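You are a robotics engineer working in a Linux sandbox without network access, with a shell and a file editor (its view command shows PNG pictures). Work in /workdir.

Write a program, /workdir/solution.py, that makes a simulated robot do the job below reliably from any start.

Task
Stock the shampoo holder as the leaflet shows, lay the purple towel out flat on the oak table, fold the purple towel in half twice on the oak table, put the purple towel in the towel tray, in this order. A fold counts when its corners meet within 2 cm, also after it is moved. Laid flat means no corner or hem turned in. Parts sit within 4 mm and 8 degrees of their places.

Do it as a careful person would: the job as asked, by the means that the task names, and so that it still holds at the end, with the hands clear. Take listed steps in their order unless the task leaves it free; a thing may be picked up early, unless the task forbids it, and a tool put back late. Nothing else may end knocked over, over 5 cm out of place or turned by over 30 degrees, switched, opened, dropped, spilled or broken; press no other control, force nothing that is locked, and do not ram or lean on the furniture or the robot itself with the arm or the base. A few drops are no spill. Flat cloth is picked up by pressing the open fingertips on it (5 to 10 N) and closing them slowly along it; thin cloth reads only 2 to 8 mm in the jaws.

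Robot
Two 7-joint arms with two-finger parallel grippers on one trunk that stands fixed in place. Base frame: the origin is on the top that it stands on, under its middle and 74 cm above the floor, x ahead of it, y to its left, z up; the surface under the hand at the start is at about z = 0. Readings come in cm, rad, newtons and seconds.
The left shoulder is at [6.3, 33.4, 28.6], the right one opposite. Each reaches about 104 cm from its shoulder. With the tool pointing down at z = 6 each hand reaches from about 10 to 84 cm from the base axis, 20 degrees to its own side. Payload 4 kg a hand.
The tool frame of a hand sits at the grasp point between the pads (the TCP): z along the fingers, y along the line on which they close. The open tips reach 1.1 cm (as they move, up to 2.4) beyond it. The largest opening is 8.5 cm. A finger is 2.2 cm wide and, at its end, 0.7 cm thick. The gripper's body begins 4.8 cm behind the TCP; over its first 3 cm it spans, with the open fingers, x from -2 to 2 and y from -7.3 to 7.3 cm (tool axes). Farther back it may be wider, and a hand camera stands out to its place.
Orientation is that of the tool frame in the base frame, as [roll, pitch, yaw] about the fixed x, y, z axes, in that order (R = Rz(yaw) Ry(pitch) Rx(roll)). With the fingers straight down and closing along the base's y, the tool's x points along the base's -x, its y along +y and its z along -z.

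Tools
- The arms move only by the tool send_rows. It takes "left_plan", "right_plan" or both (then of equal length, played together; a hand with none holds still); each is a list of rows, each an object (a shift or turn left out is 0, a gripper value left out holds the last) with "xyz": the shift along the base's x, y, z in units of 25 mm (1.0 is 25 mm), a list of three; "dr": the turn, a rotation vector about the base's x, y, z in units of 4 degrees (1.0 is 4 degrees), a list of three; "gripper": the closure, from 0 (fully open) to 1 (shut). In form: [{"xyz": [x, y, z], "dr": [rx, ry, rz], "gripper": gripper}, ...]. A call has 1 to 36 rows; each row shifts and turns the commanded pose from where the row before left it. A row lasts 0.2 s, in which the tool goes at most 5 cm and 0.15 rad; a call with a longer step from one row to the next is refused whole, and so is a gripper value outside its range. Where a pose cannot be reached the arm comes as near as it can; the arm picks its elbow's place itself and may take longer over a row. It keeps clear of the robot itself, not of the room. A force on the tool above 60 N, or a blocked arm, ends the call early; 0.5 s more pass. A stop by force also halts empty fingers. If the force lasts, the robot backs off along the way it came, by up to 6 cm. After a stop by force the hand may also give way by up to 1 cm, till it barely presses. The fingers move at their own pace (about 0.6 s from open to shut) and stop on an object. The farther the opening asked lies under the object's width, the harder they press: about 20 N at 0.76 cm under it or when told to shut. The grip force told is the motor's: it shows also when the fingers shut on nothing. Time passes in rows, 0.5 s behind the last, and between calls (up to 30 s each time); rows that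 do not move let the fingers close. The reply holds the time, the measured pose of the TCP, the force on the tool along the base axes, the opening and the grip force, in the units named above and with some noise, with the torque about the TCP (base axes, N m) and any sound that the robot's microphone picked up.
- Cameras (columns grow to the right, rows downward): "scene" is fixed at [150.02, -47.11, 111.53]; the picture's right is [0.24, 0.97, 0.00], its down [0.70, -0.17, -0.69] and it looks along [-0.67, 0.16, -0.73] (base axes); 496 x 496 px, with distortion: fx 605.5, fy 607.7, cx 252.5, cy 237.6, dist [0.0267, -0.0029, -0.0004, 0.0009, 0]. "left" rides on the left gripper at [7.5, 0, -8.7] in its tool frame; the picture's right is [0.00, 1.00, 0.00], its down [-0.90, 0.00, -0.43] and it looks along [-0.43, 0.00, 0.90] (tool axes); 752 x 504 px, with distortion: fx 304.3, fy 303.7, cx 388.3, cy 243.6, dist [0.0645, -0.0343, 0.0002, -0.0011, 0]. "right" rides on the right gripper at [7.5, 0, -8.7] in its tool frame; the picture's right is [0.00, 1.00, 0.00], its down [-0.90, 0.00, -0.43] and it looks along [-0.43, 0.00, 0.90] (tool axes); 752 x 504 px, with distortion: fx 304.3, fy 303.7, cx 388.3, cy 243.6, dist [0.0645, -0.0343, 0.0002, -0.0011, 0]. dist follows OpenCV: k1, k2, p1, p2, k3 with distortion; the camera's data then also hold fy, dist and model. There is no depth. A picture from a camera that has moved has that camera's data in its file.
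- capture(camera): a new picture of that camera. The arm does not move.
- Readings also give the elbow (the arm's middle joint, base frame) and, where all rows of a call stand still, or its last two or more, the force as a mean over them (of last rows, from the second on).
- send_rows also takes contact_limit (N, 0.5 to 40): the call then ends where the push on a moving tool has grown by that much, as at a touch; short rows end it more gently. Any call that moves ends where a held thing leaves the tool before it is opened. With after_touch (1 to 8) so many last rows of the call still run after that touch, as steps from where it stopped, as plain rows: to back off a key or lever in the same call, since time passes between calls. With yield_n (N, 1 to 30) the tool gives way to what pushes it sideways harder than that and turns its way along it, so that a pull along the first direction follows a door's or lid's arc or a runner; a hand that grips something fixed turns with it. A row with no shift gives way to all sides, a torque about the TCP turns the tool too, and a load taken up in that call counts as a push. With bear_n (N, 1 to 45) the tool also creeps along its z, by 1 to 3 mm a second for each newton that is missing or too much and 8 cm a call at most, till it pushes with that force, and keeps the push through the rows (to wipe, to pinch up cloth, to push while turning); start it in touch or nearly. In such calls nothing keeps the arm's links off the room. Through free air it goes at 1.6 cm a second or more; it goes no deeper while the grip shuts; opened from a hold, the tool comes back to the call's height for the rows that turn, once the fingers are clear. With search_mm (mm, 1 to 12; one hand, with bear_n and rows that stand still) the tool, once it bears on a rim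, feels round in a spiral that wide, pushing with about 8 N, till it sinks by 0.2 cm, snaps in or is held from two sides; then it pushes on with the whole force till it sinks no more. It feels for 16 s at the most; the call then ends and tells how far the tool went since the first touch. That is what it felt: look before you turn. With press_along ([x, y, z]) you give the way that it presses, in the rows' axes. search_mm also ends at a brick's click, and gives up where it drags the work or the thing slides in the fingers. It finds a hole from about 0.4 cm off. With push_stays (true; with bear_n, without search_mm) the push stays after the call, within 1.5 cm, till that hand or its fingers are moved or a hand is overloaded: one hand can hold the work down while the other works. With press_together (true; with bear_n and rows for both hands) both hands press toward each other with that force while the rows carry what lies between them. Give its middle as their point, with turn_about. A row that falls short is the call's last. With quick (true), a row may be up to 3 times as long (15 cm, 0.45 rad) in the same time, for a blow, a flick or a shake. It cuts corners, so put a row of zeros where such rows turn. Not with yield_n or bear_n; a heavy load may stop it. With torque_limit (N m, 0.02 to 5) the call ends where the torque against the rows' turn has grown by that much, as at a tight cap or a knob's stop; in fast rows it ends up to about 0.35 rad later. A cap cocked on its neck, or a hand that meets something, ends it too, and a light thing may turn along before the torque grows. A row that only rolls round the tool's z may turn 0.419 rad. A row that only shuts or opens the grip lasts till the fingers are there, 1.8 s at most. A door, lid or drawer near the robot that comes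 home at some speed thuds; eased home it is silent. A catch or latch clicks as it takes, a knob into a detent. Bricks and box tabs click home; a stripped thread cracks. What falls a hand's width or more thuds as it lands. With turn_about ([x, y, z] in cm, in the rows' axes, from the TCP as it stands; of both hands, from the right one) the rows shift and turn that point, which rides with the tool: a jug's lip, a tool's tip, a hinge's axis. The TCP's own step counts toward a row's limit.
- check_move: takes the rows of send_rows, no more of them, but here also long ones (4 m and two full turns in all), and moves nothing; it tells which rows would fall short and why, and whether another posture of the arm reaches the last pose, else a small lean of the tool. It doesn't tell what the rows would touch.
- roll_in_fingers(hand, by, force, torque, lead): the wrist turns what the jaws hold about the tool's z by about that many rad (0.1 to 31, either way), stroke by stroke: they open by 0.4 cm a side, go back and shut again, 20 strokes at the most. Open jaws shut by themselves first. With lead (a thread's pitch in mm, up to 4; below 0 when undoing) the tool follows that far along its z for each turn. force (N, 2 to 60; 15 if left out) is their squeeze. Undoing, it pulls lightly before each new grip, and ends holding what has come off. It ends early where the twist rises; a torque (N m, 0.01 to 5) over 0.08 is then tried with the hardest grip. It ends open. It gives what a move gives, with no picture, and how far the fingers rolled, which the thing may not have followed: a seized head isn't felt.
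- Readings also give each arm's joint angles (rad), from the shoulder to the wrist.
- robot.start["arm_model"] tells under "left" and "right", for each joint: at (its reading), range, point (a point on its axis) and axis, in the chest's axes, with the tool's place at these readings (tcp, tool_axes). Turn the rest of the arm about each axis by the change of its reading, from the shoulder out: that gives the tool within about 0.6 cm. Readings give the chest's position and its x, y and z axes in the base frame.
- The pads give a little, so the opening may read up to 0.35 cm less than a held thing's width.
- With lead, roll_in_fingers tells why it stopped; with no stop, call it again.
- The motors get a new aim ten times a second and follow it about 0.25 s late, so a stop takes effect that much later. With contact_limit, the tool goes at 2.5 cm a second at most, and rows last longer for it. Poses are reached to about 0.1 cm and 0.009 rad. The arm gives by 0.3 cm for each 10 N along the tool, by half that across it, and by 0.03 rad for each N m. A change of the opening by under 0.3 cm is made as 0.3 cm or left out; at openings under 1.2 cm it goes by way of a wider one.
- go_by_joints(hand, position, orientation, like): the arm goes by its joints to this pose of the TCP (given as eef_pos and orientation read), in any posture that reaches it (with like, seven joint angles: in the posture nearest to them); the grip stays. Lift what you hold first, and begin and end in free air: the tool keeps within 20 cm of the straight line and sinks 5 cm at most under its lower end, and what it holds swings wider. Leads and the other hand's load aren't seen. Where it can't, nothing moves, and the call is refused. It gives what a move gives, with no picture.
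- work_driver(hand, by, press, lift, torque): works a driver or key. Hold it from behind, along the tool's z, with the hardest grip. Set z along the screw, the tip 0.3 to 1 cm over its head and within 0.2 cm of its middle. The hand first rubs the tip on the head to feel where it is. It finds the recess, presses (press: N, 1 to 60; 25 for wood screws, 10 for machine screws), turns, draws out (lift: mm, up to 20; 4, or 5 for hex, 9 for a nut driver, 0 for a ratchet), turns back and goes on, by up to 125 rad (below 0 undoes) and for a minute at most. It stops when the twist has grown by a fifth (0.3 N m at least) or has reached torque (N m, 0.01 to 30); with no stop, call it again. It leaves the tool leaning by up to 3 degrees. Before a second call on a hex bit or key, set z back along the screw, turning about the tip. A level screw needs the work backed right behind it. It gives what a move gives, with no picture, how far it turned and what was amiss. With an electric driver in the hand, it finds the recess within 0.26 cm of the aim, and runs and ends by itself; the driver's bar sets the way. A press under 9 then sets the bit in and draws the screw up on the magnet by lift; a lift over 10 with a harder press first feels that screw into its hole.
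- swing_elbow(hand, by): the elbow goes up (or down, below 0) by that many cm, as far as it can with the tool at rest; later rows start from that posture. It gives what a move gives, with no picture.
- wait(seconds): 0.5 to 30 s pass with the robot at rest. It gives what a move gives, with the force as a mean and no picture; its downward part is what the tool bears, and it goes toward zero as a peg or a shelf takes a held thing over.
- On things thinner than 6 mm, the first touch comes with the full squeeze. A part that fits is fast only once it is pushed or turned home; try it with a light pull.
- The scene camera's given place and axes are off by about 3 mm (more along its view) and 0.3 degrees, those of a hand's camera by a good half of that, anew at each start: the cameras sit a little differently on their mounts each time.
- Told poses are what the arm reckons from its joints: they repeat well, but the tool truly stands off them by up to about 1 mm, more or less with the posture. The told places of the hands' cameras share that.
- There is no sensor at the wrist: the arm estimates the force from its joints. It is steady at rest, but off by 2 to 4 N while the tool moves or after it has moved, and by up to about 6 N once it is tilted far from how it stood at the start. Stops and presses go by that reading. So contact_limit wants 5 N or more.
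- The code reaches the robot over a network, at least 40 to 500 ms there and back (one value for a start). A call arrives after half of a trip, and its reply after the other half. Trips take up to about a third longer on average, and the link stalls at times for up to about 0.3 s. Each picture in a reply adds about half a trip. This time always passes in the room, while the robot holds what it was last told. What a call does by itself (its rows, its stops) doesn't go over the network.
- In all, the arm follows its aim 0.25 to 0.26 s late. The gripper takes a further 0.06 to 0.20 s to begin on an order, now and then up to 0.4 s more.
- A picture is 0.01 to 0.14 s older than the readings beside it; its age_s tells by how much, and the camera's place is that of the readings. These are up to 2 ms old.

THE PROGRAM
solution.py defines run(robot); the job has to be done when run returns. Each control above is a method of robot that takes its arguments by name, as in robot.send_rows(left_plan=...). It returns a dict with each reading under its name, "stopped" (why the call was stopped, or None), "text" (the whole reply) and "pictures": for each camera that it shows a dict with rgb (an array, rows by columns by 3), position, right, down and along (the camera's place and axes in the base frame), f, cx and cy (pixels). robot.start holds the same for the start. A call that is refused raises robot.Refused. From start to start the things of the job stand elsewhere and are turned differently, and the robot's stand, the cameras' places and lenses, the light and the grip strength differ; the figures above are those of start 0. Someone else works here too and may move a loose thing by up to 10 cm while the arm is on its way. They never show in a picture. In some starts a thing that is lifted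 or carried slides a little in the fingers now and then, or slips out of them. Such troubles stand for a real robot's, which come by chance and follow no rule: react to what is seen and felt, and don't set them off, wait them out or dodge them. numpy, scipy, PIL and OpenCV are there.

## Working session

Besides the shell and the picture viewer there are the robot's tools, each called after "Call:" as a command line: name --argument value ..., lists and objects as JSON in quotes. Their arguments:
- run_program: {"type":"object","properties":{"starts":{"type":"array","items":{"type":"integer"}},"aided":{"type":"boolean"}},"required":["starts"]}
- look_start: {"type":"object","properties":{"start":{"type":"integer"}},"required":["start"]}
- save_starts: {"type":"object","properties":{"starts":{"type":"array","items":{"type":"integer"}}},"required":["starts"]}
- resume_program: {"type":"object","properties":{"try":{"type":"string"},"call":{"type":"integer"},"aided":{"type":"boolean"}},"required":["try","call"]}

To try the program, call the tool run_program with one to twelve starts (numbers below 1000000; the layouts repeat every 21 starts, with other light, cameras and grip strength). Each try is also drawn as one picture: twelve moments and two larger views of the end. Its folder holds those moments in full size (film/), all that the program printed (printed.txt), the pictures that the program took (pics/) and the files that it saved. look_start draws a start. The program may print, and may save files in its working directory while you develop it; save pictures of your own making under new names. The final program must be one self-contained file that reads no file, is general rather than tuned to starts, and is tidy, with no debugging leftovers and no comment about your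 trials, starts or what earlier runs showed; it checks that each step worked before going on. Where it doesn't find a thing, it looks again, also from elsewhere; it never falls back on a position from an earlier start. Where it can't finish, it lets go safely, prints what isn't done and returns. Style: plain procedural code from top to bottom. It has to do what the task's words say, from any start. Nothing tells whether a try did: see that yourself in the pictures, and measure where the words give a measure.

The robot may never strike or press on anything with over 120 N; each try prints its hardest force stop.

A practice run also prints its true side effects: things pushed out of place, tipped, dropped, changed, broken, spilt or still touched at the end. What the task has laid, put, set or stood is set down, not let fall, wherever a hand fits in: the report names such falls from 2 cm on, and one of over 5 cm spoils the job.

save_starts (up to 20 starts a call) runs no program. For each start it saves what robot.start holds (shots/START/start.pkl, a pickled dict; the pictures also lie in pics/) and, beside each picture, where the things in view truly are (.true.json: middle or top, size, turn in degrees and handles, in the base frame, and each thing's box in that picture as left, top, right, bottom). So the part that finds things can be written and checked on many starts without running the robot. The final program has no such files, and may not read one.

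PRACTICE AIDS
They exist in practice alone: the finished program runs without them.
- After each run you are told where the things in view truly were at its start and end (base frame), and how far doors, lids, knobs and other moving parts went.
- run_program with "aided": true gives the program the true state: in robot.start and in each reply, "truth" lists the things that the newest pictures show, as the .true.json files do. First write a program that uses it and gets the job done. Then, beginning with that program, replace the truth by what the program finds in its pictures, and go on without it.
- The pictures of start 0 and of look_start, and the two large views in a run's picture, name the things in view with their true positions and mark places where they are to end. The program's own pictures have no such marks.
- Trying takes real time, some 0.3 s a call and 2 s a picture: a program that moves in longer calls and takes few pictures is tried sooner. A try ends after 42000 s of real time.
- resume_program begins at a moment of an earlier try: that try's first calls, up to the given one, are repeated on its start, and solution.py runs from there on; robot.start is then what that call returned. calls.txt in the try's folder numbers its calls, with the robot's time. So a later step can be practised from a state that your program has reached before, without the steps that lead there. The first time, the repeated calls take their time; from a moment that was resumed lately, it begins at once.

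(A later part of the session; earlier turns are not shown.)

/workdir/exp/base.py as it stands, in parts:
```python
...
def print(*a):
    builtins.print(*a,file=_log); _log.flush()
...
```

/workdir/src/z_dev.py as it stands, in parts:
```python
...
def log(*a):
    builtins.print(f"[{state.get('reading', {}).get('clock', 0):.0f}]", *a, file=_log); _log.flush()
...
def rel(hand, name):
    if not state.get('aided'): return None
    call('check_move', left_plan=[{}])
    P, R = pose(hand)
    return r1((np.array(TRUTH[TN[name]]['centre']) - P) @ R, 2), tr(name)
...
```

```bash
cd /workdir; for d in runs/053_*; do echo "== $d"; grep -E "FOLD|REC|TROUBLE|ODD|Error|Trace" $d/log.txt | python3 -c "
import sys,json,numpy as np
def spread(C):
    C=np.array(C)[:,:2]; return np.linalg.norm(C[:,None]-C,axis=-1).max()
for l in sys.stdin:
    t,k,*rest=l.split(' ',2)
    if k=='FOLD':
        r=json.loads(rest[0]); w=np.array(r['ways']); C=np.array(r['C'][2]); rel=(C[:,:2]-C[0,:2])@w.T
        print(t,'FOLD v2',r['v2'],r['w'],'spread %.1f'%spread(C),np.round(rel[1:],1).tolist())
    elif k=='REC':
        r=json.loads(rest[0]); print(t,'REC',{a:r[a] for a in ('stays','v3','tw','tv','rel','hand')},' '.join(f'{g}:{spread(c):.1f}/{w:.1f}' for g,c,w in zip(r['tag'],r['C'],r['w'])),r.get('box'),r.get('open'),r.get('in'))
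    else: print(l.strip()[:150])
"; done
```

```text
== runs/053_start0
[478] TROUBLE a layer was left behind
[789] FOLD v2 4.5 [0.77] spread 1.6 [[0.9, 0.1], [0.7, 0.0], [-0.6, -0.1]]
[902] REC {'stays': 1, 'v3': 2.6, 'tw': 6.5, 'tv': 2.5, 'rel': 0, 'hand': 'right'} start:1.6/8.5 shut:1.5/1.8 down:1.5/1.8 free:5.5/8.5 tshut:5.4/1.6 pulled:2.6/1.6 end:2.5/8.5 [[22.4, 14.2], [21.3, 14.6]] 0.25 2.0
== runs/053_start1
[402] FOLD v2 4.5 [0.67] spread 1.2 [[0.5, -0.6], [0.6, -0.7], [-0.3, -1.2]]
[479] REC {'stays': 1, 'v3': 2.6, 'tw': 5.0, 'tv': 0.0, 'rel': 0, 'hand': 'left'} start:1.2/8.5 shut:1.4/1.9 down:1.5/1.7 free:1.6/8.5 tshut:1.8/1.1 pulled:3.1/1.1 end:3.0/8.5 [[20.8, 14.1], [21.6, 13.7]] 0.24 2.6
[599] REC {'stays': 1, 'v3': 3.3, 'tw': 5.0, 'tv': 0.0, 'rel': 1, 'hand': 'left'} start:3.0/8.5 shut:1.4/1.6 down:2.7/1.5 free:4.3/8.0 tshut:4.5/1.3 pulled:5.5/1.3 end:5.3/8.5 [[21.5, 14.2], [21.8, 14.7]] 0.25 2.0
[723] REC {'stays': -1, 'v3': 2.6, 'tw': 6.5, 'tv': 0.0, 'rel': 1, 'hand': 'left'} start:3.4/8.5 shut:1.8/1.6 down:3.1/1.5 free:4.7/8.0 tshut:4.7/1.8 pulled:5.9/1.9 end:5.9/8.5 [[21.3, 14.9], [21.1, 15.2]] 0.24 1.3
[844] REC {'stays': -1, 'v3': 3.3, 'tw': 6.5, 'tv': 0.0, 'rel': 1, 'hand': 'left'} start:5.3/8.5 shut:4.0/1.6 down:4.9/1.3 free:5.1/8.1 tshut:5.0/1.6 pulled:7.7/1.7 end:7.7/8.5 [[20.9, 14.8], [22.9, 14.7]] 0.25 0.8
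== runs/053_start10
== runs/053_start12
[301] FOLD v2 6.7 [0.81] spread 2.1 [[0.0, 0.0], [0.7, -0.2], [-1.3, 0.5]]
[372] REC {'stays': 1, 'v3': 3.3, 'tw': 6.5, 'tv': 0.0, 'rel': 1, 'hand': 'left'} start:2.1/8.5 shut:1.2/1.7 down:1.4/1.6 free:2.8/8.0 tshut:2.7/1.7 pulled:2.6/1.7 end:2.5/8.5 [[18.5, 16.2], [19.8, 16.0]] 0.24 1.4
== runs/053_start13
[287] FOLD v2 6.7 [0.71] spread 2.2 [[1.4, -0.5], [2.1, -0.6], [1.8, -1.2]]
[364] REC {'stays': 1, 'v3': 3.3, 'tw': 5.0, 'tv': 0.0, 'rel': 0, 'hand': 'left'} start:2.2/8.5 shut:1.7/1.8 down:1.4/1.8 free:2.8/8.5 tshut:3.1/1.0 pulled:0.5/1.0 end:0.5/8.5 [[21.4, 13.9], [21.1, 13.8]] 0.23 1.9
[480] REC {'stays': 1, 'v3': 3.3, 'tw': 6.5, 'tv': 0.0, 'rel': 0, 'hand': 'left'} start:3.0/8.5 shut:1.9/1.8 down:2.2/1.8 free:2.3/8.5 tshut:2.2/1.1 pulled:1.6/1.1 end:1.6/8.5 [[20.2, 15.2], [22.3, 14.4]] 0.24 0.8
[548] REC {'stays': 1, 'v3': 3.3, 'tw': 6.5, 'tv': 0.0, 'rel': 1, 'hand': 'left'} start:3.7/8.5 None None None
[548] TROUBLE the towel is not in the fingers
[778] FOLD v2 4.5 [0.85] spread 1.5 [[0.3, 0.7], [1.1, 0.0], [-0.4, -0.3]]
[856] REC {'stays': -1, 'v3': 2.6, 'tw': 5.0, 'tv': 0.0, 'rel': 0, 'hand': 'left'} start:1.5/8.5 shut:0.9/1.8 down:0.9/1.4 free:2.8/8.5 tshut:2.8/0.9 pulled:2.0/1.0 end:2.0/8.5 [[21.8, 13.9], [22.1, 13.9]] 0.25 1.8
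== runs/053_start18
[361] FOLD v2 4.5 [0.81] spread 1.9 [[-0.4, 0.8], [0.1, -0.1], [-1.4, 1.0]]
[481] REC {'stays': 1, 'v3': 2.6, 'tw': 6.5, 'tv': 0.0, 'rel': 0, 'hand': 'right'} start:1.9/8.5 shut:2.8/1.6 down:2.6/1.4 free:1.8/8.5 tshut:1.8/1.0 pulled:2.5/1.0 end:2.7/7.0 [[20.1, 14.6], [21.7, 14.1]] 0.24 0.9
[557] REC {'stays': 1, 'v3': 3.3, 'tw': 5.0, 'tv': 2.5, 'rel': 0, 'hand': 'right'} start:3.5/8.5 None None None
[557] TROUBLE the towel is not in the fingers
== runs/053_start19
[444] FOLD v2 6.7 [0.62] spread 1.4 [[1.3, 0.0], [1.4, -0.4], [0.4, -0.6]]
[523] REC {'stays': -1, 'v3': 3.3, 'tw': 6.5, 'tv': 0.0, 'rel': 0, 'hand': 'left'} start:1.4/8.5 shut:1.3/1.7 down:1.2/1.4 free:0.9/8.5 tshut:0.9/1.0 pulled:0.8/1.0 end:0.8/8.5 [[20.9, 14.1], [21.1, 13.4]] 0.23 2.7
[630] REC {'stays': -1, 'v3': 3.3, 'tw': 6.5, 'tv': 0.0, 'rel': 1, 'hand': 'left'} start:3.2/8.5 shut:2.8/1.6 down:2.8/1.4 free:3.4/8.0 tshut:3.4/1.3 pulled:6.1/1.3 [[19.4, 15.2]] None None
[630] TROUBLE no viewpoint is within reach
[630] TROUBLE no viewpoint is within reach
[630] TROUBLE no viewpoint is within reach
[630] TROUBLE no viewpoint is within reach
[630] TROUBLE no viewpoint is within reach
[630] TROUBLE no viewpoint is within reach
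[630] TROUBLE no viewpoint is within reach
[630] TROUBLE no viewpoint is within reach
[630] TROUBLE no viewpoint is within reach
[630] TROUBLE no viewpoint is within reach
[630] TROUBLE no viewpoint is within reach
[630] TROUBLE no viewpoint is within reach
[630] TROUBLE no viewpoint is within reach
[630] TROUBLE no viewpoint is within reach
[630] TROUBLE no viewpoint is within reach
[630] TROUBLE no viewpoint is within reach
[630] TROUBLE no viewpoint is within reach
[630] TROUBLE no viewpoint is within reach
[630] TROUBLE no viewpoint is within reach
[630] TROUBLE no viewpoint is within reach
[630] TROUBLE no viewpoint is within reach
[630] TROUBLE no viewpoint is within reach
[630] TROUBLE no viewpoint is within reach
[630] TROUBLE no viewpoint is within reach
[630] TROUBLE no viewpoint is within reach
[630] TROUBLE no viewpoint is within reach
[630] TROUBLE no viewpoint is within reach
[630] TROUBLE no viewpoint is within reach
[630] TROUBLE no viewpoint is within reach
[630] TROUBLE no viewpoint is within reach
[630] TROUBLE no viewpoint is within reach
[630] TROUBLE no viewpoint is within reach
[630] TROUBLE no viewpoint is within reach
[630] TROUBLE no viewpoint is within reach
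[630] TROUBLE no viewpoint is within reach
[630] TROUBLE no viewpoint is within reach
[630] TROUBLE no viewpoint is within reach
[630] TROUBLE no viewpoint is within reach
[630] TROUBLE no viewpoint is within reach
[630] TROUBLE no viewpoint is within reach
[630] TROUBLE no viewpoint is within reach
[630] TROUBLE no viewpoint is within reach
[630] TROUBLE no viewpoint is within reach
[630] TROUBLE no viewpoint is within reach
[630] TROUBLE no viewpoint is within reach
[630] TROUBLE no viewpoint is within reach
[630] TROUBLE no viewpoint is within reach
[630] TROUBLE no viewpoint is within reach
[630] TROUBLE no viewpoint is within reach
[630] TROUBLE no viewpoint is within reach
[630] TROUBLE no viewpoint is within reach
[630] TROUBLE no viewpoint is within reach
[630] TROUBLE no viewpoint is within reach
[630] TROUBLE no viewpoint is within reach
[630] TROUBLE no viewpoint is within reach
[630] TROUBLE no viewpoint is within reach
[630] TROUBLE no viewpoint is within reach
[630] TROUBLE no viewpoint is within reach
[630] TROUBLE no viewpoint is within reach
[630] TROUBLE no viewpoint is within reach
[630] TROUBLE no viewpoint is within reach
[630] TROUBLE no viewpoint is within reach
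[630] TROUBLE no viewpoint is within reach
[630] TROUBLE no viewpoint is within reach
[630] TROUBLE no viewpoint is within reach
[630] TROUBLE no viewpoint is within reach
[630] TROUBLE no viewpoint is within reach
[630] TROUBLE no viewpoint is within reach
[630] TROUBLE no viewpoint is within reach
[630] TROUBLE no viewpoint is within reach
[630] TROUBLE no viewpoint is within reach
[630] TROUBLE no viewpoint is within reach
[630] TROUBLE no viewpoint is within reach
[630] TROUBLE no viewpoint is within reach
[630] TROUBLE no viewpoint is within reach
[630] TROUBLE no viewpoint is within reach
[630] TROUBLE no viewpoint is within reach
[630] TROUBLE no viewpoint is within reach
[630] TROUBLE no viewpoint is within reach
[630] TROUBLE no viewpoint is within reach
[630] TROUBLE no viewpoint is within reach
[630] TROUBLE no viewpoint is within reach
[630] TROUBLE no viewpoint is within reach
[630] TROUBLE no viewpoint is within reach
[630] TROUBLE no viewpoint is within reach
[630] TROUBLE no viewpoint is within reach
[630] TROUBLE no viewpoint is within reach
[630] TROUBLE no viewpoint is within reach
[630] TROUBLE no viewpoint is within reach
[630] TROUBLE no viewpoint is within reach
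[630] TROUBLE no viewpoint is within reach
[630] TROUBLE no viewpoint is within reach
[630] TROUBLE no viewpoint is within reach
[630] TROUBLE no viewpoint is within reach
[630] TROUBLE no viewpoint is within reach
[630] TROUBLE no viewpoint is within reach
[630] TROUBLE no viewpoint is within reach
[630] TROUBLE no viewpoint is within reach
[630] TROUBLE no viewpoint is within reach
[630] TROUBLE no viewpoint is within reach
[630] TROUBLE no viewpoint is within reach
[630] TROUBLE no viewpoint is within reach
[630] TROUBLE no viewpoint is within reach
[630] TROUBLE no viewpoint is within reach
[630] TROUBLE no viewpoint is within reach
[630] TROUBLE no viewpoint is within reach
[630] TROUBLE no viewpoint is within reach
[630] TROUBLE no viewpoint is within reach
[630] TROUBLE no viewpoint is within reach
[630] TROUBLE no viewpoint is within reach
[630] TROUBLE no viewpoint is within reach
[630] TROUBLE no viewpoint is within reach
[630] TROUBLE no viewpoint is within reach
[630] TROUBLE no viewpoint is within reach
[630] TROUBLE no viewpoint is within reach
[630] TROUBLE no viewpoint is within reach
[630] TROUBLE no viewpoint is within reach
[630] TROUBLE no viewpoint is within reach
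[630] TROUBLE no viewpoint is within reach
[630] TROUBLE no viewpoint is within reach
[630] TROUBLE no viewpoint is within reach
[630] TROUBLE no viewpoint is within reach
[630] TROUBLE no viewpoint is within reach
[630] TROUBLE no viewpoint is within reach
[630] TROUBLE no viewpoint is within reach
[630] TROUBLE no viewpoint is within reach
[630] TROUBLE no viewpoint is within reach
[630] TROUBLE no viewpoint is within reach
[630] TROUBLE no viewpoint is within reach
[630] TROUBLE no viewpoint is within reach
[630] TROUBLE no viewpoint is within reach
[630] TROUBLE no viewpoint is within reach
[630] TROUBLE no viewpoint is within reach
[630] TROUBLE no viewpoint is within reach
[630] TROUBLE no viewpoint is within reach
[630] TROUBLE no viewpoint is within reach
[630] TROUBLE no viewpoint is within reach
[630] TROUBLE no viewpoint is within reach
[630] TROUBLE no viewpoint is within reach
[630] TROUBLE no viewpoint is within reach
[630] TROUBLE no viewpoint is within reach
[630] TROUBLE no viewpoint is within reach
[630] TROUBLE no viewpoint is within reach
[630] TROUBLE no viewpoint is within reach
[630] TROUBLE no viewpoint is within reach
[630] TROUBLE no viewpoint is within reach
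[630] TROUBLE no viewpoint is within reach
[630] TROUBLE no viewpoint is within reach
[630] TROUBLE no viewpoint is within reach
[630] TROUBLE no viewpoint is within reach
[630] TROUBLE no viewpoint is within reach
[630] TROUBLE no viewpoint is within reach
[630] TROUBLE no viewpoint is within reach
[630] TROUBLE no viewpoint is within reach
[630] TROUBLE no viewpoint is within reach
[630] TROUBLE no viewpoint is within reach
[630] TROUBLE no viewpoint is within reach
[630] TROUBLE no viewpoint is within reach
[630] TROUBLE no viewpoint is within reach
[630] TROUBLE no viewpoint is within reach
[630] TROUBLE no viewpoint is within reach
[630] TROUBLE no viewpoint is within reach
[630] TROUBLE no viewpoint is within reach
[630] TROUBLE no viewpoint is within reach
[630] TROUBLE no viewpoint is within reach
[630] TROUBLE no viewpoint is within reach
[630] TROUBLE no viewpoint is within reach
[630] TROUBLE no viewpoint is within reach
[630] TROUBLE no viewpoint is within reach
[630] TROUBLE no viewpoint is within reach
[630] TROUBLE no viewpoint is within reach
[630] TROUBLE no viewpoint is within reach
[630] TROUBLE no viewpoint is within reach
[630] TROUBLE no viewpoint is within reach
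[630] TROUBLE no viewpoint is within reach
[630] TROUBLE no viewpoint is within reach
[630] TROUBLE no viewpoint is within reach
[630] TROUBLE no viewpoint is within reach
[630] TROUBLE no viewpoint is within reach
[630] TROUBLE no viewpoint is within reach
[630] TROUBLE no viewpoint is within reach
[630] TROUBLE no viewpoint is within reach
[630] TROUBLE no viewpoint is within reach
[630] TROUBLE no viewpoint is within reach
[630] TROUBLE no viewpoint is within reach
[630] TROUBLE no viewpoint is within reach
[630] TROUBLE no viewpoint is within reach
[630] TROUBLE no viewpoint is within reach
[630] TROUBLE no viewpoint is within reach
[630] TROUBLE no viewpoint is within reach
[630] TROUBLE no viewpoint is within reach
[630] TROUBLE no viewpoint is within reach
[630] TROUBLE no viewpoint is within reach
[630] TROUBLE no viewpoint is within reach
[630] TROUBLE no viewpoint is within reach
[630] TROUBLE no viewpoint is within reach
[630] TROUBLE no viewpoint is within reach
[630] TROUBLE no viewpoint is within reach
[630] TROUBLE no viewpoint is within reach
[630] TROUBLE no viewpoint is within reach
[630] TROUBLE no viewpoint is within reach
[630] TROUBLE no viewpoint is within reach
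[630] TROUBLE no viewpoint is within reach
[630] TROUBLE no viewpoint is within reach
[630] TROUBLE no viewpoint is within reach
[630] TROUBLE no viewpoint is within reach
[630] TROUBLE no viewpoint is within reach
[630] TROUBLE no viewpoint is within reach
[630] TROUBLE no viewpoint is within reach
[630] TROUBLE no viewpoint is within reach
[630] TROUBLE no viewpoint is within reach
[630] TROUBLE no viewpoint is within reach
[630] TROUBLE no viewpoint is within reach
[630] TROUBLE no viewpoint is within reach
[630] TROUBLE no viewpoint is within reach
[630] TROUBLE no viewpoint is within reach
[630] TROUBLE no viewpoint is within reach
[630] TROUBLE no viewpoint is within reach
[630] TROUBLE no viewpoint is within reach
[630] TROUBLE no viewpoint is within reach
[630] TROUBLE no viewpoint is within reach
[630] TROUBLE no viewpoint is within reach
[630] TROUBLE no viewpoint is within reach
[630] TROUBLE no viewpoint is within reach
[630] TROUBLE no viewpoint is within reach
[630] TROUBLE no viewpoint is within reach
[630] TROUBLE no viewpoint is within reach
[630] TROUBLE no viewpoint is within reach
[630] TROUBLE no viewpoint is within reach
[630] TROUBLE no viewpoint is within reach
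[630] TROUBLE no viewpoint is within reach
[630] TROUBLE no viewpoint is within reach
[630] TROUBLE no viewpoint is within reach
[630] TROUBLE no viewpoint is within reach
[630] TROUBLE no viewpoint is within reach
[630] TROUBLE no viewpoint is within reach
[630] TROUBLE no viewpoint is within reach
[630] TROUBLE no viewpoint is within reach
[630] TROUBLE no viewpoint is within reach
[630] TROUBLE no viewpoint is within reach
[630] TROUBLE no viewpoint is within reach
[630] TROUBLE no viewpoint is within reach
[630] TROUBLE no viewpoint is within reach
[630] TROUBLE no viewpoint is within reach
[630] TROUBLE no viewpoint is within reach
[630] TROUBLE no viewpoint is within reach
[630] TROUBLE no viewpoint is within reach
[630] TROUBLE no viewpoint is within reach
[630] TROUBLE no viewpoint is within reach
[630] TROUBLE no viewpoint is within reach
[630] TROUBLE no viewpoint is within reach
[630] TROUBLE no viewpoint is within reach
[630] TROUBLE no viewpoint is within reach
[630] TROUBLE no viewpoint is within reach
[630] TROUBLE no viewpoint is within reach
[630] TROUBLE no viewpoint is within reach
[630] TROUBLE no viewpoint is within reach
[630] TROUBLE no viewpoint is within reach
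[630] TROUBLE no viewpoint is within reach
[630] TROUBLE no viewpoint is within reach
[630] TROUBLE no viewpoint is within reach
[630] TROUBLE no viewpoint is within reach
[630] TROUBLE no viewpoint is within reach
[630] TROUBLE no viewpoint is within reach
[630] TROUBLE no viewpoint is within reach
[630] TROUBLE no viewpoint is within reach
< truncated lines 299-2779301 >
...E no viewpoint is within reach
[630] TROUBLE no viewpoint is within reach
[630] TROUBLE no viewpoint is within reach
[630] TROUBLE no viewpoint is within reach
[630] TROUBLE no viewpoint is within reach
[630] TROUBLE no viewpoint is within reach
[630] TROUBLE no viewpoint is within reach
[630] TROUBLE no viewpoint is within reach
[630] TROUBLE no viewpoint is within reach
[630] TROUBLE no viewpoint is within reach
[630] TROUBLE no viewpoint is within reach
[630] TROUBLE no viewpoint is within reach
[630] TROUBLE no viewpoint is within reach
[630] TROUBLE no viewpoint is within reach
[630] TROUBLE no viewpoint is within reach
[630] TROUBLE no viewpoint is within reach
[630] TROUBLE no viewpoint is within reach
[630] TROUBLE no viewpoint is within reach
[630] TROUBLE no viewpoint is within reach
[630] TROUBLE no viewpoint is within reach
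[630] TROUBLE no viewpoint is within reach
[630] TROUBLE no viewpoint is within reach
[630] TROUBLE no viewpoint is within reach
[630] TROUBLE no viewpoint is within reach
[630] TROUBLE no viewpoint is within reach
[630] TROUBLE no viewpoint is within reach
[630] TROUBLE no viewpoint is within reach
[630] TROUBLE no viewpoint is within reach
[630] TROUBLE no viewpoint is within reach
[630] TROUBLE no viewpoint is within reach
[630] TROUBLE no viewpoint is within reach
[630] TROUBLE no viewpoint is within reach
[630] TROUBLE no viewpoint is within reach
[630] TROUBLE no viewpoint is within reach
[630] TROUBLE no viewpoint is within reach
[630] TROUBLE no viewpoint is within reach
[630] TROUBLE no viewpoint is within reach
[630] TROUBLE no viewpoint is within reach
[630] TROUBLE no viewpoint is within reach
[630] TROUBLE no viewpoint is within reach
[630] TROUBLE no viewpoint is within reach
[630] TROUBLE no viewpoint is within reach
[630] TROUBLE no viewpoint is within reach
[630] TROUBLE no viewpoint is within reach
[630] TROUBLE no viewpoint is within reach
[630] TROUBLE no viewpoint is within reach
[630] TROUBLE no viewpoint is within reach
[630] TROUBLE no viewpoint is within reach
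[630] TROUBLE no viewpoint is within reach
[630] TROUBLE no viewpoint is within reach
[630] TROUBLE no viewpoint is within reach
[630] TROUBLE no viewpoint is within reach
[630] TROUBLE no viewpoint is within reach
[630] TROUBLE no viewpoint is within reach
[630] TROUBLE no viewpoint is within reach
[630] TROUBLE no viewpoint is within reach
[630] TROUBLE no viewpoint is within reach
[630] TROUBLE no viewpoint is within reach
[630] TROUBLE no viewpoint is within reach
[630] TROUBLE no viewpoint is within reach
[630] TROUBLE no viewpoint is within reach
[630] TROUBLE no viewpoint is within reach
[630] TROUBLE no viewpoint is within reach
[630] TROUBLE no viewpoint is within reach
[630] TROUBLE no viewpoint is within reach
[630] TROUBLE no viewpoint is within reach
[630] TROUBLE no viewpoint is within reach
[630] TROUBLE no viewpoint is within reach
[630] TROUBLE no viewpoint is within reach
[630] TROUBLE no viewpoint is within reach
[630] TROUBLE no viewpoint is within reach
[630] TROUBLE no viewpoint is within reach
[630] TROUBLE no viewpoint is within reach
[630] TROUBLE no viewpoint is within reach
[630] TROUBLE no viewpoint is within reach
[630] TROUBLE no viewpoint is within reach
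[630] TROUBLE no viewpoint is within reach
[630] TROUBLE no viewpoint is within reach
[630] TROUBLE no viewpoint is within reach
[630] TROUBLE no viewpoint is within reach
[630] TROUBLE no viewpoint is within reach
[630] TROUBLE no viewpoint is within reach
[630] TROUBLE no viewpoint is within reach
[630] TROUBLE no viewpoint is within reach
[630] TROUBLE no viewpoint is within reach
[630] TROUBLE no viewpoint is within reach
[630] TROUBLE no viewpoint is within reach
[630] TROUBLE no viewpoint is within reach
[630] TROUBLE no viewpoint is within reach
[630] TROUBLE no viewpoint is within reach
[630] TROUBLE no viewpoint is within reach
[630] TROUBLE no viewpoint is within reach
[630] TROUBLE no viewpoint is within reach
[630] TROUBLE no viewpoint is within reach
[630] TROUBLE no viewpoint is within reach
[630] TROUBLE no viewpoint is within reach
[630] TROUBLE no viewpoint is within reach
[630] TROUBLE no viewpoint is within reach
[630] TROUBLE no viewpoint is within reach
[630] TROUBLE no viewpoint is within reach
[630] TROUBLE no viewpoint is within reach
[630] TROUBLE no viewpoint is within reach
[630] TROUBLE no viewpoint is within reach
[630] TROUBLE no viewpoint is within reach
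[630] TROUBLE no viewpoint is within reach
[630] TROUBLE no viewpoint is within reach
[630] TROUBLE no viewpoint is within reach
[630] TROUBLE no viewpoint is within reach
[630] TROUBLE no viewpoint is within reach
[630] TROUBLE no viewpoint is within reach
[630] TROUBLE no viewpoint is within reach
[630] TROUBLE no viewpoint is within reach
[630] TROUBLE no viewpoint is within reach
[630] TROUBLE no viewpoint is within reach
[630] TROUBLE no viewpoint is within reach
[630] TROUBLE no viewpoint is within reach
[630] TROUBLE no viewpoint is within reach
[630] TROUBLE no viewpoint is within reach
[630] TROUBLE no viewpoint is within reach
[630] TROUBLE no viewpoint is within reach
[630] TROUBLE no viewpoint is within reach
[630] TROUBLE no viewpoint is within reach
[630] TROUBLE no viewpoint is within reach
[630] TROUBLE no viewpoint is within reach
[630] TROUBLE no viewpoint is within reach
[630] TROUBLE no viewpoint is within reach
[630] TROUBLE no viewpoint is within reach
[630] TROUBLE no viewpoint is within reach
[630] TROUBLE no viewpoint is within reach
[630] TROUBLE no viewpoint is within reach
[630] TROUBLE no viewpoint is within reach
[630] TROUBLE no viewpoint is within reach
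[630] TROUBLE no viewpoint is within reach
[630] TROUBLE no viewpoint is within reach
[630] TROUBLE no viewpoint is within reach
[630] TROUBLE no viewpoint is within reach
[630] TROUBLE no viewpoint is within reach
[630] TROUBLE no viewpoint is within reach
[630] TROUBLE no viewpoint is within reach
[630] TROUBLE no viewpoint is within reach
[630] TROUBLE no viewpoint is within reach
[630] TROUBLE no viewpoint is within reach
[630] TROUBLE no viewpoint is within reach
[630] TROUBLE no viewpoint is within reach
[630] TROUBLE no viewpoint is within reach
[630] TROUBLE no viewpoint is within reach
[630] TROUBLE no viewpoint is within reach
[630] TROUBLE no viewpoint is within reach
[630] TROUBLE no viewpoint is within reach
[630] TROUBLE no viewpoint is within reach
[630] TROUBLE no viewpoint is within reach
[630] TROUBLE no viewpoint is within reach
[630] TROUBLE no viewpoint is within reach
[630] TROUBLE no viewpoint is within reach
[630] TROUBLE no viewpoint is within reach
[630] TROUBLE no viewpoint is within reach
[630] TROUBLE no viewpoint is within reach
[630] TROUBLE no viewpoint is within reach
[630] TROUBLE no viewpoint is within reach
[630] TROUBLE no viewpoint is within reach
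[630] TROUBLE no viewpoint is within reach
[630] TROUBLE no viewpoint is within reach
[630] TROUBLE no viewpoint is within reach
[630] TROUBLE no viewpoint is within reach
[630] TROUBLE no viewpoint is within reach
[630] TROUBLE no viewpoint is within reach
[630] TROUBLE no viewpoint is within reach
[630] TROUBLE no viewpoint is within reach
[630] TROUBLE no viewpoint is within reach
[630] TROUBLE no viewpoint is within reach
[630] TROUBLE no viewpoint is within reach
[630] TROUBLE no viewpoint is within reach
[630] TROUBLE no viewpoint is within reach
[630] TROUBLE no viewpoint is within reach
[630] TROUBLE no viewpoint is within reach
[630] TROUBLE no viewpoint is within reach
[630] TROUBLE no viewpoint is within reach
[630] TROUBLE no viewpoint is within reach
[630] TROUBLE no viewpoint is within reach
[630] TROUBLE no viewpoint is within reach
[630] TROUBLE no viewpoint is within reach
[630] TROUBLE no viewpoint is within reach
[630] TROUBLE no viewpoint is within reach
[630] TROUBLE no viewpoint is within reach
[630] TROUBLE no viewpoint is within reach
[630] TROUBLE no viewpoint is within reach
[630] TROUBLE no viewpoint is within reach
[630] TROUBLE no viewpoint is within reach
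[630] TROUBLE no viewpoint is within reach
[630] TROUBLE no viewpoint is within reach
[630] TROUBLE no viewpoint is within reach
[630] TROUBLE no viewpoint is within reach
[630] TROUBLE no viewpoint is within reach
[630] TROUBLE no viewpoint is within reach
[630] TROUBLE no viewpoint is within reach
[630] TROUBLE no viewpoint is within reach
[630] TROUBLE no viewpoint is within reach
[630] TROUBLE no viewpoint is within reach
[630] TROUBLE no viewpoint is within reach
[630] TROUBLE no viewpoint is within reach
[630] TROUBLE no viewpoint is within reach
[630] TROUBLE no viewpoint is within reach
[630] TROUBLE no viewpoint is within reach
[630] TROUBLE no viewpoint is within reach
[630] TROUBLE no viewpoint is within reach
[630] TROUBLE no viewpoint is within reach
[630] TROUBLE no viewpoint is within reach
[630] TROUBLE no viewpoint is within reach
[630] TROUBLE no viewpoint is within reach
[630] TROUBLE no viewpoint is within reach
[630] TROUBLE no viewpoint is within reach
[630] TROUBLE no viewpoint is within reach
[630] TROUBLE no viewpoint is within reach
[630] TROUBLE no viewpoint is within reach
[630] TROUBLE no viewpoint is within reach
[630] TROUBLE no viewpoint is within reach
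[630] TROUBLE no viewpoint is within reach
[630] TROUBLE no viewpoint is within reach
[630] TROUBLE no viewpoint is within reach
[630] TROUBLE no viewpoint is within reach
[630] TROUBLE no viewpoint is within reach
[630] TROUBLE no viewpoint is within reach
[630] TROUBLE no viewpoint is within reach
[630] TROUBLE no viewpoint is within reach
[630] TROUBLE no viewpoint is within reach
[630] TROUBLE no viewpoint is within reach
[630] TROUBLE no viewpoint is within reach
[630] TROUBLE no viewpoint is within reach
[630] TROUBLE no viewpoint is within reach
[630] TROUBLE no viewpoint is within reach
[630] TROUBLE no viewpoint is within reach
[630] TROUBLE no viewpoint is within reach
[630] TROUBLE no viewpoint is within reach
[630] TROUBLE no viewpoint is within reach
[630] TROUBLE no viewpoint is within reach
[630] TROUBLE no viewpoint is within reach
[630] TROUBLE no viewpoint is within reach
[630] TROUBLE no viewpoint is within reach
[630] TROUBLE no viewpoint is within reach
[630] TROUBLE no viewpoint is within reach
[630] TROUBLE no viewpoint is within reach
[630] TROUBLE no viewpoint is within reach
[630] TROUBLE no viewpoint is within reach
[630] TROUBLE no viewpoint is within reach
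[630] TROUBLE no viewpoint is within reach
[630] TROUBLE no viewpoint is within reach
[630] TROUBLE no viewpoint is within reach
[630] TROUBLE no viewpoint is within reach
[630] TROUBLE no viewpoint is within reach
[630] TROUBLE no viewpoint is within reach
[630] TROUBLE no viewpoint is within reach
[630] TROUBLE no viewpoint is within reach
[630] TROUBLE no viewpoint is within reach
[630] TROUBLE no viewpoint is within reach
[630] TROUBLE no viewpoint is within reach
[630] TROUBLE no viewpoint is within reach
[630] TROUBLE no viewpoint is within reach
[630] TROUBLE no viewpoint is within reach
[630] TROUBLE no viewpoint is within reach
[630] TROUBLE no viewpoint is within reach
[630] TROUBLE no viewpoint is within reach
[630] TROUBLE no viewpoint is within reach
[630] TROUBLE no viewpoint is within reach
[630] TROUBLE no viewpoint is within reach
[630] TROUBLE no viewpoint is within reach
[630] TROUBLE no viewpoint is within reach
[630] TROUBLE no viewpoint is within reach
[630] TROUBLE no viewpoint is within reach
[630] TROUBLE no viewpoint is within reach
[630] TROUBLE no viewpoint is within reach
[630] TROUBLE no viewpoint is within reach
[630] TROUBLE no viewpoint is within reach
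[630] TROUBLE no viewpoint is within reach
[630] TROUBLE no viewpoint is within reach
[630] TROUBLE no viewpoint is within reach
[630] TROUBLE no viewpoint is within reach
[630] TROUBLE no viewpoint is within reach
[630] TROUBLE no viewpoint is within reach
[630] TROUBLE no viewpoint is within reach
[630] TROUBLE no viewpoint is within reach
[630] TROUBLE no viewpoint is within reach
[630] TROUBLE no viewpoint is within reach
[630] TROUBLE no viewpoint is within reach
[630] TROUBLE no viewpoint is within reach
[630] TROUBLE no viewpoint is within reach
[630] TROUBLE no viewpoint is within reach
[630] TROUBLE no viewpoint is within reach
[630] TROUBLE no viewpoint is within reach
[630] TROUBLE no viewpoint is within reach
[630] TROUBLE no viewpoint is within reach
[630] TROUBLE no viewpoint is within reach
[630] TROUBLE no viewpoint is within reach
[630] TROUBLE no viewpoint is within reach
[630] TROUBLE no viewpoint is within reach
[630] TROUBLE no viewpoint is within reach
[630] TROUBLE no viewpoint is within reach
[630] TROUBLE no viewpoint is within reach
[630] TROUBLE no viewpoint is within reach
[630] TROUBLE no viewpoint is within reach
[630] TROUBLE no viewpoint is within reach
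[630] TROUBLE no viewpoint is within reach
== runs/053_start2
[320] TROUBLE the towel slipped
== runs/053_start5
[631] FOLD v2 6.7 [0.99] spread 1.6 [[0.6, -0.1], [0.7, -1.4], [-0.8, -0.9]]
[767] REC {'stays': -1, 'v3': 3.3, 'tw': 5.0, 'tv': 0.0, 'rel': 0, 'hand': 'right'} start:1.6/8.5 shut:1.6/1.7 down:1.6/1.6 free:3.5/8.5 tshut:3.6/1.0 pulled:2.6/1.1 end:2.6/5.5 [[20.4, 14.0], [21.4, 14.6]] 0.25 2.3
== runs/053_start6
[294] FOLD v2 6.7 [0.76] spread 1.5 [[1.3, -0.7], [0.1, -0.2], [0.3, -1.0]]
[368] REC {'stays': -1, 'v3': 2.6, 'tw': 6.5, 'tv': 0.0, 'rel': 1, 'hand': 'left'} start:1.5/8.5 shut:1.5/1.9 down:1.6/1.8 free:3.4/8.0 tshut:3.6/1.2 pulled:2.5/1.2 end:2.5/8.5 [[20.9, 13.9], [22.9, 13.5]] 0.25 2.1
[437] REC {'stays': 1, 'v3': 2.6, 'tw': 6.5, 'tv': 2.5, 'rel': 0, 'hand': 'left'} start:5.4/8.5 None None None
[437] TROUBLE the towel is not in the fingers
== runs/053_start8
[301] FOLD v2 6.7 [0.73] spread 1.3 [[0.7, -0.4], [1.2, -0.5], [0.1, -1.1]]
[378] REC {'stays': 1, 'v3': 3.3, 'tw': 5.0, 'tv': 0.0, 'rel': 1, 'hand': 'left'} start:1.3/8.5 shut:1.7/1.6 down:1.7/1.4 free:1.7/8.1 tshut:1.7/1.0 pulled:2.0/1.0 end:2.2/8.5 [[20.8, 14.4], [21.4, 13.8]] 0.25 2.7
[494] REC {'stays': -1, 'v3': 3.3, 'tw': 6.5, 'tv': 0.0, 'rel': 0, 'hand': 'left'} start:2.8/8.5 shut:1.8/1.6 down:2.5/1.4 free:3.8/8.5 tshut:3.7/1.2 pulled:4.1/1.2 end:4.0/8.5 [[22.2, 14.5], [22.9, 14.5]] 0.26 0.1
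[565] REC {'stays': 1, 'v3': 2.6, 'tw': 6.5, 'tv': 0.0, 'rel': 1, 'hand': 'left'} start:4.6/8.5 None None None
[565] TROUBLE the towel is not in the fingers
== runs/053_start9
[374] FOLD v2 6.7 [0.8] spread 2.1 [[0.0, 0.0], [1.0, 0.3], [-0.4, -1.2]]
[470] REC {'stays': 1, 'v3': 3.3, 'tw': 5.0, 'tv': 0.0, 'rel': 0, 'hand': 'left'} start:2.1/8.5 shut:2.1/1.9 down:2.4/1.6 free:2.9/8.5 tshut:2.9/1.1 pulled:2.3/1.1 end:2.3/8.5 [[20.5, 14.0], [22.0, 13.6]] 0.26 2.1
[603] REC {'stays': 1, 'v3': 2.6, 'tw': 5.0, 'tv': 0.0, 'rel': 1, 'hand': 'left'} start:4.6/8.5 shut:2.2/1.8 down:1.7/1.6 free:3.5/8.1 tshut:3.3/1.1 pulled:5.4/1.1 end:5.4/8.5 [[20.6, 15.7], [21.9, 15.2]] 0.27 1.0
```

```bash
cd /workdir && head -n 700 runs/053_start19/log.txt > /tmp/l19 && mv /tmp/l19 runs/053_start19/log.txt; df -h /workdir | tail -1; cat > ra.py <<'E'
import sys,json,glob,numpy as np
def spread(C):
    C=np.array(C)[:,:2]; return np.linalg.norm(C[:,None]-C,axis=-1).max()
for d in sorted(glob.glob(f'runs/{sys.argv[1]}*')):
    fresh=False
    for l in open(d+'/log.txt'):
        p=l.split(' ',2)
        if len(p)<3: continue
        if p[1]=='FOLD': fresh=True
        if p[1]=='REC' and fresh:
            fresh=False; r=json.loads(p[2]); print(d[5:],p[0],{a:r[a] for a in r if a in ('stays','v3','tw','tv','rel','hand','spine','yaw')})
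            for g,c,w,le,top in zip(r['tag'],r['C'],r['w'],r['lean'],r['top']):
                if g in('shut','tshut'): continue
                print(f'   {g:6s} {spread(c):.1f} u',' '.join(f'{x[0]:5.1f}' for x in c[1:]),' v',' '.join(f'{x[1]:5.1f}' for x in c[1:]),' z',' '.join(f'{x[2]:4.1f}' for x in c),' top',top,'lean',le)
E
python3 ra.py 053
```

```text
/dev/vda        252G   10G   72G  13% /
053_start0 [902] {'stays': 1, 'v3': 2.6, 'tw': 6.5, 'tv': 2.5, 'rel': 0, 'hand': 'right', 'yaw': [-0.06, -0.12], 'spine': [-4.9, 3.0]}
   start  1.6 u   0.9   0.7  -0.6  v   0.1   0.0  -0.1  z  0.3  0.8  1.4  2.1  top 3.6 lean [0.28, -0.49]
   down   1.5 u   0.6   0.7  -0.7  v   0.0   0.0  -0.4  z  0.7  1.1  1.6  2.8  top 6.1 lean [0.01, 0.0]
   free   5.5 u   1.1   5.4   3.7  v   0.1   0.7   1.1  z  1.0  0.7  1.5  3.7  top 5.0 lean [0.0, 0.0]
   pulled 2.6 u   1.2   1.1  -1.2  v   0.5   1.0   1.3  z  0.7  1.0  1.5  2.5  top 5.3 lean [0.2, -0.2]
   end    2.5 u   1.2   1.2  -1.0  v   0.3   0.8   1.5  z  0.7  0.9  1.5  2.6  top 5.2 lean [-0.02, 0.17]
053_start1 [479] {'stays': 1, 'v3': 2.6, 'tw': 5.0, 'tv': 0.0, 'rel': 0, 'hand': 'left', 'yaw': [0.06, 0.05], 'spine': [-5.2, 0.0]}
   start  1.2 u   0.5   0.6  -0.2  v  -0.6  -0.7  -1.2  z  0.3  0.4  1.7  2.2  top 3.9 lean [0.19, -0.62]
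   down   1.5 u   0.5   0.3  -0.9  v  -0.4  -0.1  -0.8  z  0.7  1.1  1.7  2.7  top 5.9 lean [0.22, -0.0]
   free   1.6 u   0.6   1.6   0.4  v  -0.4   0.1   0.2  z  0.7  0.7  2.1  4.3  top 6.3 lean [0.2, 0.0]
   pulled 3.1 u   1.1   0.6  -1.9  v  -1.0  -0.8  -0.1  z  0.7  1.0  2.0  2.3  top 5.8 lean [0.22, -0.0]
   end    3.0 u   1.1   0.7  -1.8  v  -0.9  -0.8  -0.2  z  0.7  1.0  2.0  2.4  top 5.6 lean [0.03, -0.29]
053_start12 [372] {'stays': 1, 'v3': 3.3, 'tw': 6.5, 'tv': 0.0, 'rel': 1, 'hand': 'left', 'yaw': [0.19, 0.19], 'spine': [-4.7, -1.0]}
   start  2.1 u   0.0   0.7  -1.3  v   0.0  -0.2   0.5  z  0.3  1.0  1.9  2.1  top 3.1 lean [0.18, -0.63]
   down   1.4 u   0.4   0.7  -0.5  v   0.3  -0.1   0.6  z  1.1  1.6  2.2  5.1  top 6.4 lean [0.22, -0.01]
   free   2.8 u   0.2   0.3  -1.8  v   0.4   0.4   2.2  z  1.1  1.9  2.5  3.9  top 6.8 lean [0.2, -0.0]
   pulled 2.6 u   0.4   0.5  -1.5  v   0.3   0.3   1.9  z  0.8  1.5  2.0  3.7  top 6.0 lean [0.22, -0.0]
   end    2.5 u   0.7   0.9  -0.6  v   0.2   0.1   2.2  z  0.7  1.2  1.7  3.5  top 5.6 lean [-0.0, -0.17]
053_start13 [364] {'stays': 1, 'v3': 3.3, 'tw': 5.0, 'tv': 0.0, 'rel': 0, 'hand': 'left', 'yaw': [0.16, 0.07], 'spine': [-5.2, -1.4]}
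   start  2.2 u   1.4   2.1   1.8  v  -0.5  -0.6  -1.2  z  0.7  0.8  1.2  2.3  top 4.0 lean [0.28, -0.49]
   down   1.4 u   0.3   0.7   1.1  v  -0.4  -0.3  -0.9  z  1.5  1.4  1.4  2.4  top 5.7 lean [0.21, 0.0]
   free   2.8 u   2.1   2.6   2.8  v  -0.2   0.0  -0.5  z  0.7  1.4  1.9  2.9  top 5.3 lean [0.2, 0.0]
   pulled 0.5 u  -0.0   0.3   0.2  v   0.2   0.3  -0.2  z  0.8  1.5  2.1  2.7  top 5.7 lean [0.22, -0.01]
   end    0.5 u   0.1   0.4   0.4  v   0.2   0.3  -0.2  z  0.8  1.5  2.0  2.6  top 5.3 lean [0.02, -0.29]
053_start13 [856] {'stays': -1, 'v3': 2.6, 'tw': 5.0, 'tv': 0.0, 'rel': 0, 'hand': 'left', 'yaw': [0.03, 0.01], 'spine': [-5.1, -0.8]}
   start  1.5 u   0.3   1.1  -0.4  v   0.7   0.0  -0.3  z  0.3  0.9  1.5  2.1  top 3.5 lean [-0.23, -0.52]
   down   0.9 u  -0.1   0.1  -0.8  v   0.5   0.1  -0.0  z  0.7  1.7  2.1  4.8  top 6.6 lean [0.21, -0.01]
   free   2.8 u   2.4   2.7   2.8  v   0.1  -0.1  -0.1  z  0.7  0.7  1.6  4.1  top 5.7 lean [0.2, -0.0]
   pulled 2.0 u   2.0   1.8   0.3  v   0.1  -0.2  -0.3  z  0.7  2.8  3.4  4.1  top 4.4 lean [0.22, -0.0]
   end    2.0 u   2.0   1.8   0.4  v   0.1  -0.2  -0.3  z  0.7  2.8  3.4  4.1  top 4.3 lean [0.05, -0.29]
053_start18 [481] {'stays': 1, 'v3': 2.6, 'tw': 6.5, 'tv': 0.0, 'rel': 0, 'hand': 'right', 'yaw': [0.12, 0.11], 'spine': [-5.5, 1.4]}
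   start  1.9 u  -0.4   0.1  -1.4  v   0.8  -0.1   1.0  z  0.3  1.1  1.4  2.1  top 3.8 lean [0.3, -0.47]
   down   2.6 u  -0.8  -0.8  -2.1  v   2.1   1.1   1.4  z  0.9  2.1  2.2  3.7  top 6.7 lean [0.02, 0.19]
   free   1.8 u   0.4   0.8   0.1  v   1.7   0.2   1.4  z  0.7  2.0  1.8  4.7  top 6.0 lean [-0.0, 0.2]
   pulled 2.5 u  -0.2   0.1  -2.0  v   0.6  -0.8   0.6  z  1.7  2.9  3.2  4.0  top 5.0 lean [0.23, -0.01]
   end    2.7 u  -0.3   0.3  -2.0  v   0.8  -0.8   0.5  z  1.7  3.0  3.3  4.1  top 4.7 lean [0.01, -0.2]
053_start19 [523] {'stays': -1, 'v3': 3.3, 'tw': 6.5, 'tv': 0.0, 'rel': 0, 'hand': 'left', 'yaw': [-0.01, 0.0], 'spine': [-5.3, -0.2]}
   start  1.4 u   1.3   1.4   0.4  v   0.0  -0.4  -0.6  z  0.3  0.7  1.3  2.1  top 3.3 lean [0.37, -0.43]
   down   1.2 u   0.2   0.3  -0.7  v  -0.2  -0.4  -1.0  z  0.7  1.3  2.2  3.5  top 5.9 lean [0.22, -0.0]
   free   0.9 u   0.7   0.8   0.6  v   0.2   0.4   0.2  z  0.8  1.0  1.6  3.4  top 5.7 lean [0.2, 0.0]
   pulled 0.8 u   0.5   0.6  -0.2  v   0.3   0.5   0.3  z  0.7  1.2  1.8  3.1  top 5.1 lean [0.22, 0.0]
   end    0.8 u   0.5   0.6  -0.2  v   0.2   0.4   0.2  z  0.7  1.2  1.7  3.1  top 4.7 lean [0.05, -0.29]
053_start5 [767] {'stays': -1, 'v3': 3.3, 'tw': 5.0, 'tv': 0.0, 'rel': 0, 'hand': 'right', 'yaw': [0.06, -0.0], 'spine': [-5.6, 0.4]}
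   start  1.6 u   0.6   0.7  -0.8  v  -0.1  -1.4  -0.9  z  0.3  1.0  1.5  2.2  top 3.3 lean [0.26, -0.5]
   down   1.6 u   0.6   0.6  -0.1  v  -0.6  -0.9  -1.6  z  1.0  1.5  2.2  3.9  top 6.4 lean [0.0, 0.2]
   free   3.5 u   1.9   3.3   2.2  v  -0.5  -1.1  -1.3  z  0.7  1.2  2.8  5.2  top 6.1 lean [0.0, 0.2]
   pulled 2.6 u   0.8   0.5  -1.5  v  -0.7  -2.0  -1.9  z  1.0  1.7  2.2  3.3  top 4.3 lean [0.23, -0.01]
   end    2.6 u   1.0   0.6  -1.4  v  -0.7  -2.0  -1.9  z  0.9  1.6  2.1  3.1  top 4.1 lean [-0.02, -0.19]
053_start6 [368] {'stays': -1, 'v3': 2.6, 'tw': 6.5, 'tv': 0.0, 'rel': 1, 'hand': 'left', 'yaw': [0.15, 0.12], 'spine': [-5.0, -0.4]}
   start  1.5 u   1.3   0.1   0.3  v  -0.7  -0.2  -1.0  z  0.3  0.3  1.9  2.3  top 4.2 lean [0.2, -0.62]
   down   1.6 u   1.4   0.4   0.8  v  -0.7  -0.1  -0.8  z  1.3  0.7  2.1  2.6  top 6.0 lean [0.22, -0.01]
   free   3.4 u   2.4   3.4   2.7  v  -1.0  -0.3  -0.5  z  0.7  1.0  4.5  5.3  top 6.1 lean [0.2, -0.0]
   pulled 2.5 u   0.9  -0.3  -1.4  v  -1.3  -0.2  -0.3  z  0.9  0.8  3.3  4.0  top 5.8 lean [0.21, -0.0]
   end    2.5 u   1.2  -0.2  -1.2  v  -1.3  -0.3  -0.6  z  0.8  0.7  3.3  4.0  top 5.6 lean [0.03, 0.17]
053_start8 [378] {'stays': 1, 'v3': 3.3, 'tw': 5.0, 'tv': 0.0, 'rel': 1, 'hand': 'left', 'yaw': [-0.1, -0.06], 'spine': [-5.6, 0.6]}
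   start  1.3 u   0.7   1.2   0.1  v  -0.4  -0.5  -1.1  z  0.3  1.2  1.8  2.3  top 3.8 lean [0.19, -0.62]
   down   1.7 u   0.5   0.8  -0.8  v  -0.3  -0.8  -1.3  z  0.7  1.7  2.7  3.7  top 6.6 lean [0.22, -0.01]
   free   1.7 u   1.0   1.7   0.7  v   0.0   0.0   0.1  z  0.7  0.9  2.0  4.0  top 5.5 lean [0.2, -0.0]
   pulled 2.0 u  -0.1   0.0  -2.0  v   0.2   0.0  -0.0  z  0.7  1.6  2.3  2.9  top 4.9 lean [0.22, -0.0]
   end    2.2 u  -0.3  -0.2  -2.2  v   0.3   0.1   0.2  z  0.7  1.6  2.3  2.9  top 4.1 lean [0.03, -0.16]
053_start9 [470] {'stays': 1, 'v3': 3.3, 'tw': 5.0, 'tv': 0.0, 'rel': 0, 'hand': 'left', 'yaw': [-0.1, -0.1], 'spine': [-5.4, 0.5]}
   start  2.1 u   0.0   1.0  -0.4  v   0.0   0.3  -1.2  z  0.3  0.9  1.5  2.2  top 3.5 lean [0.05, -0.65]
   down   2.4 u  -0.2   0.3  -1.3  v   0.4   0.3  -1.5  z  1.5  2.3  3.1  3.9  top 6.3 lean [0.21, -0.0]
   free   2.9 u   2.1   2.9   1.9  v   0.0   0.0  -1.0  z  0.7  1.3  2.5  5.1  top 5.8 lean [0.2, 0.0]
   pulled 2.3 u   0.3   0.2  -1.9  v   0.0   0.1  -0.5  z  0.7  1.3  2.0  2.5  top 4.7 lean [0.21, -0.0]
   end    2.3 u   0.3   0.2  -1.8  v   0.0   0.1  -0.7  z  0.7  1.3  2.0  2.5  top 3.7 lean [0.03, 0.17]
```

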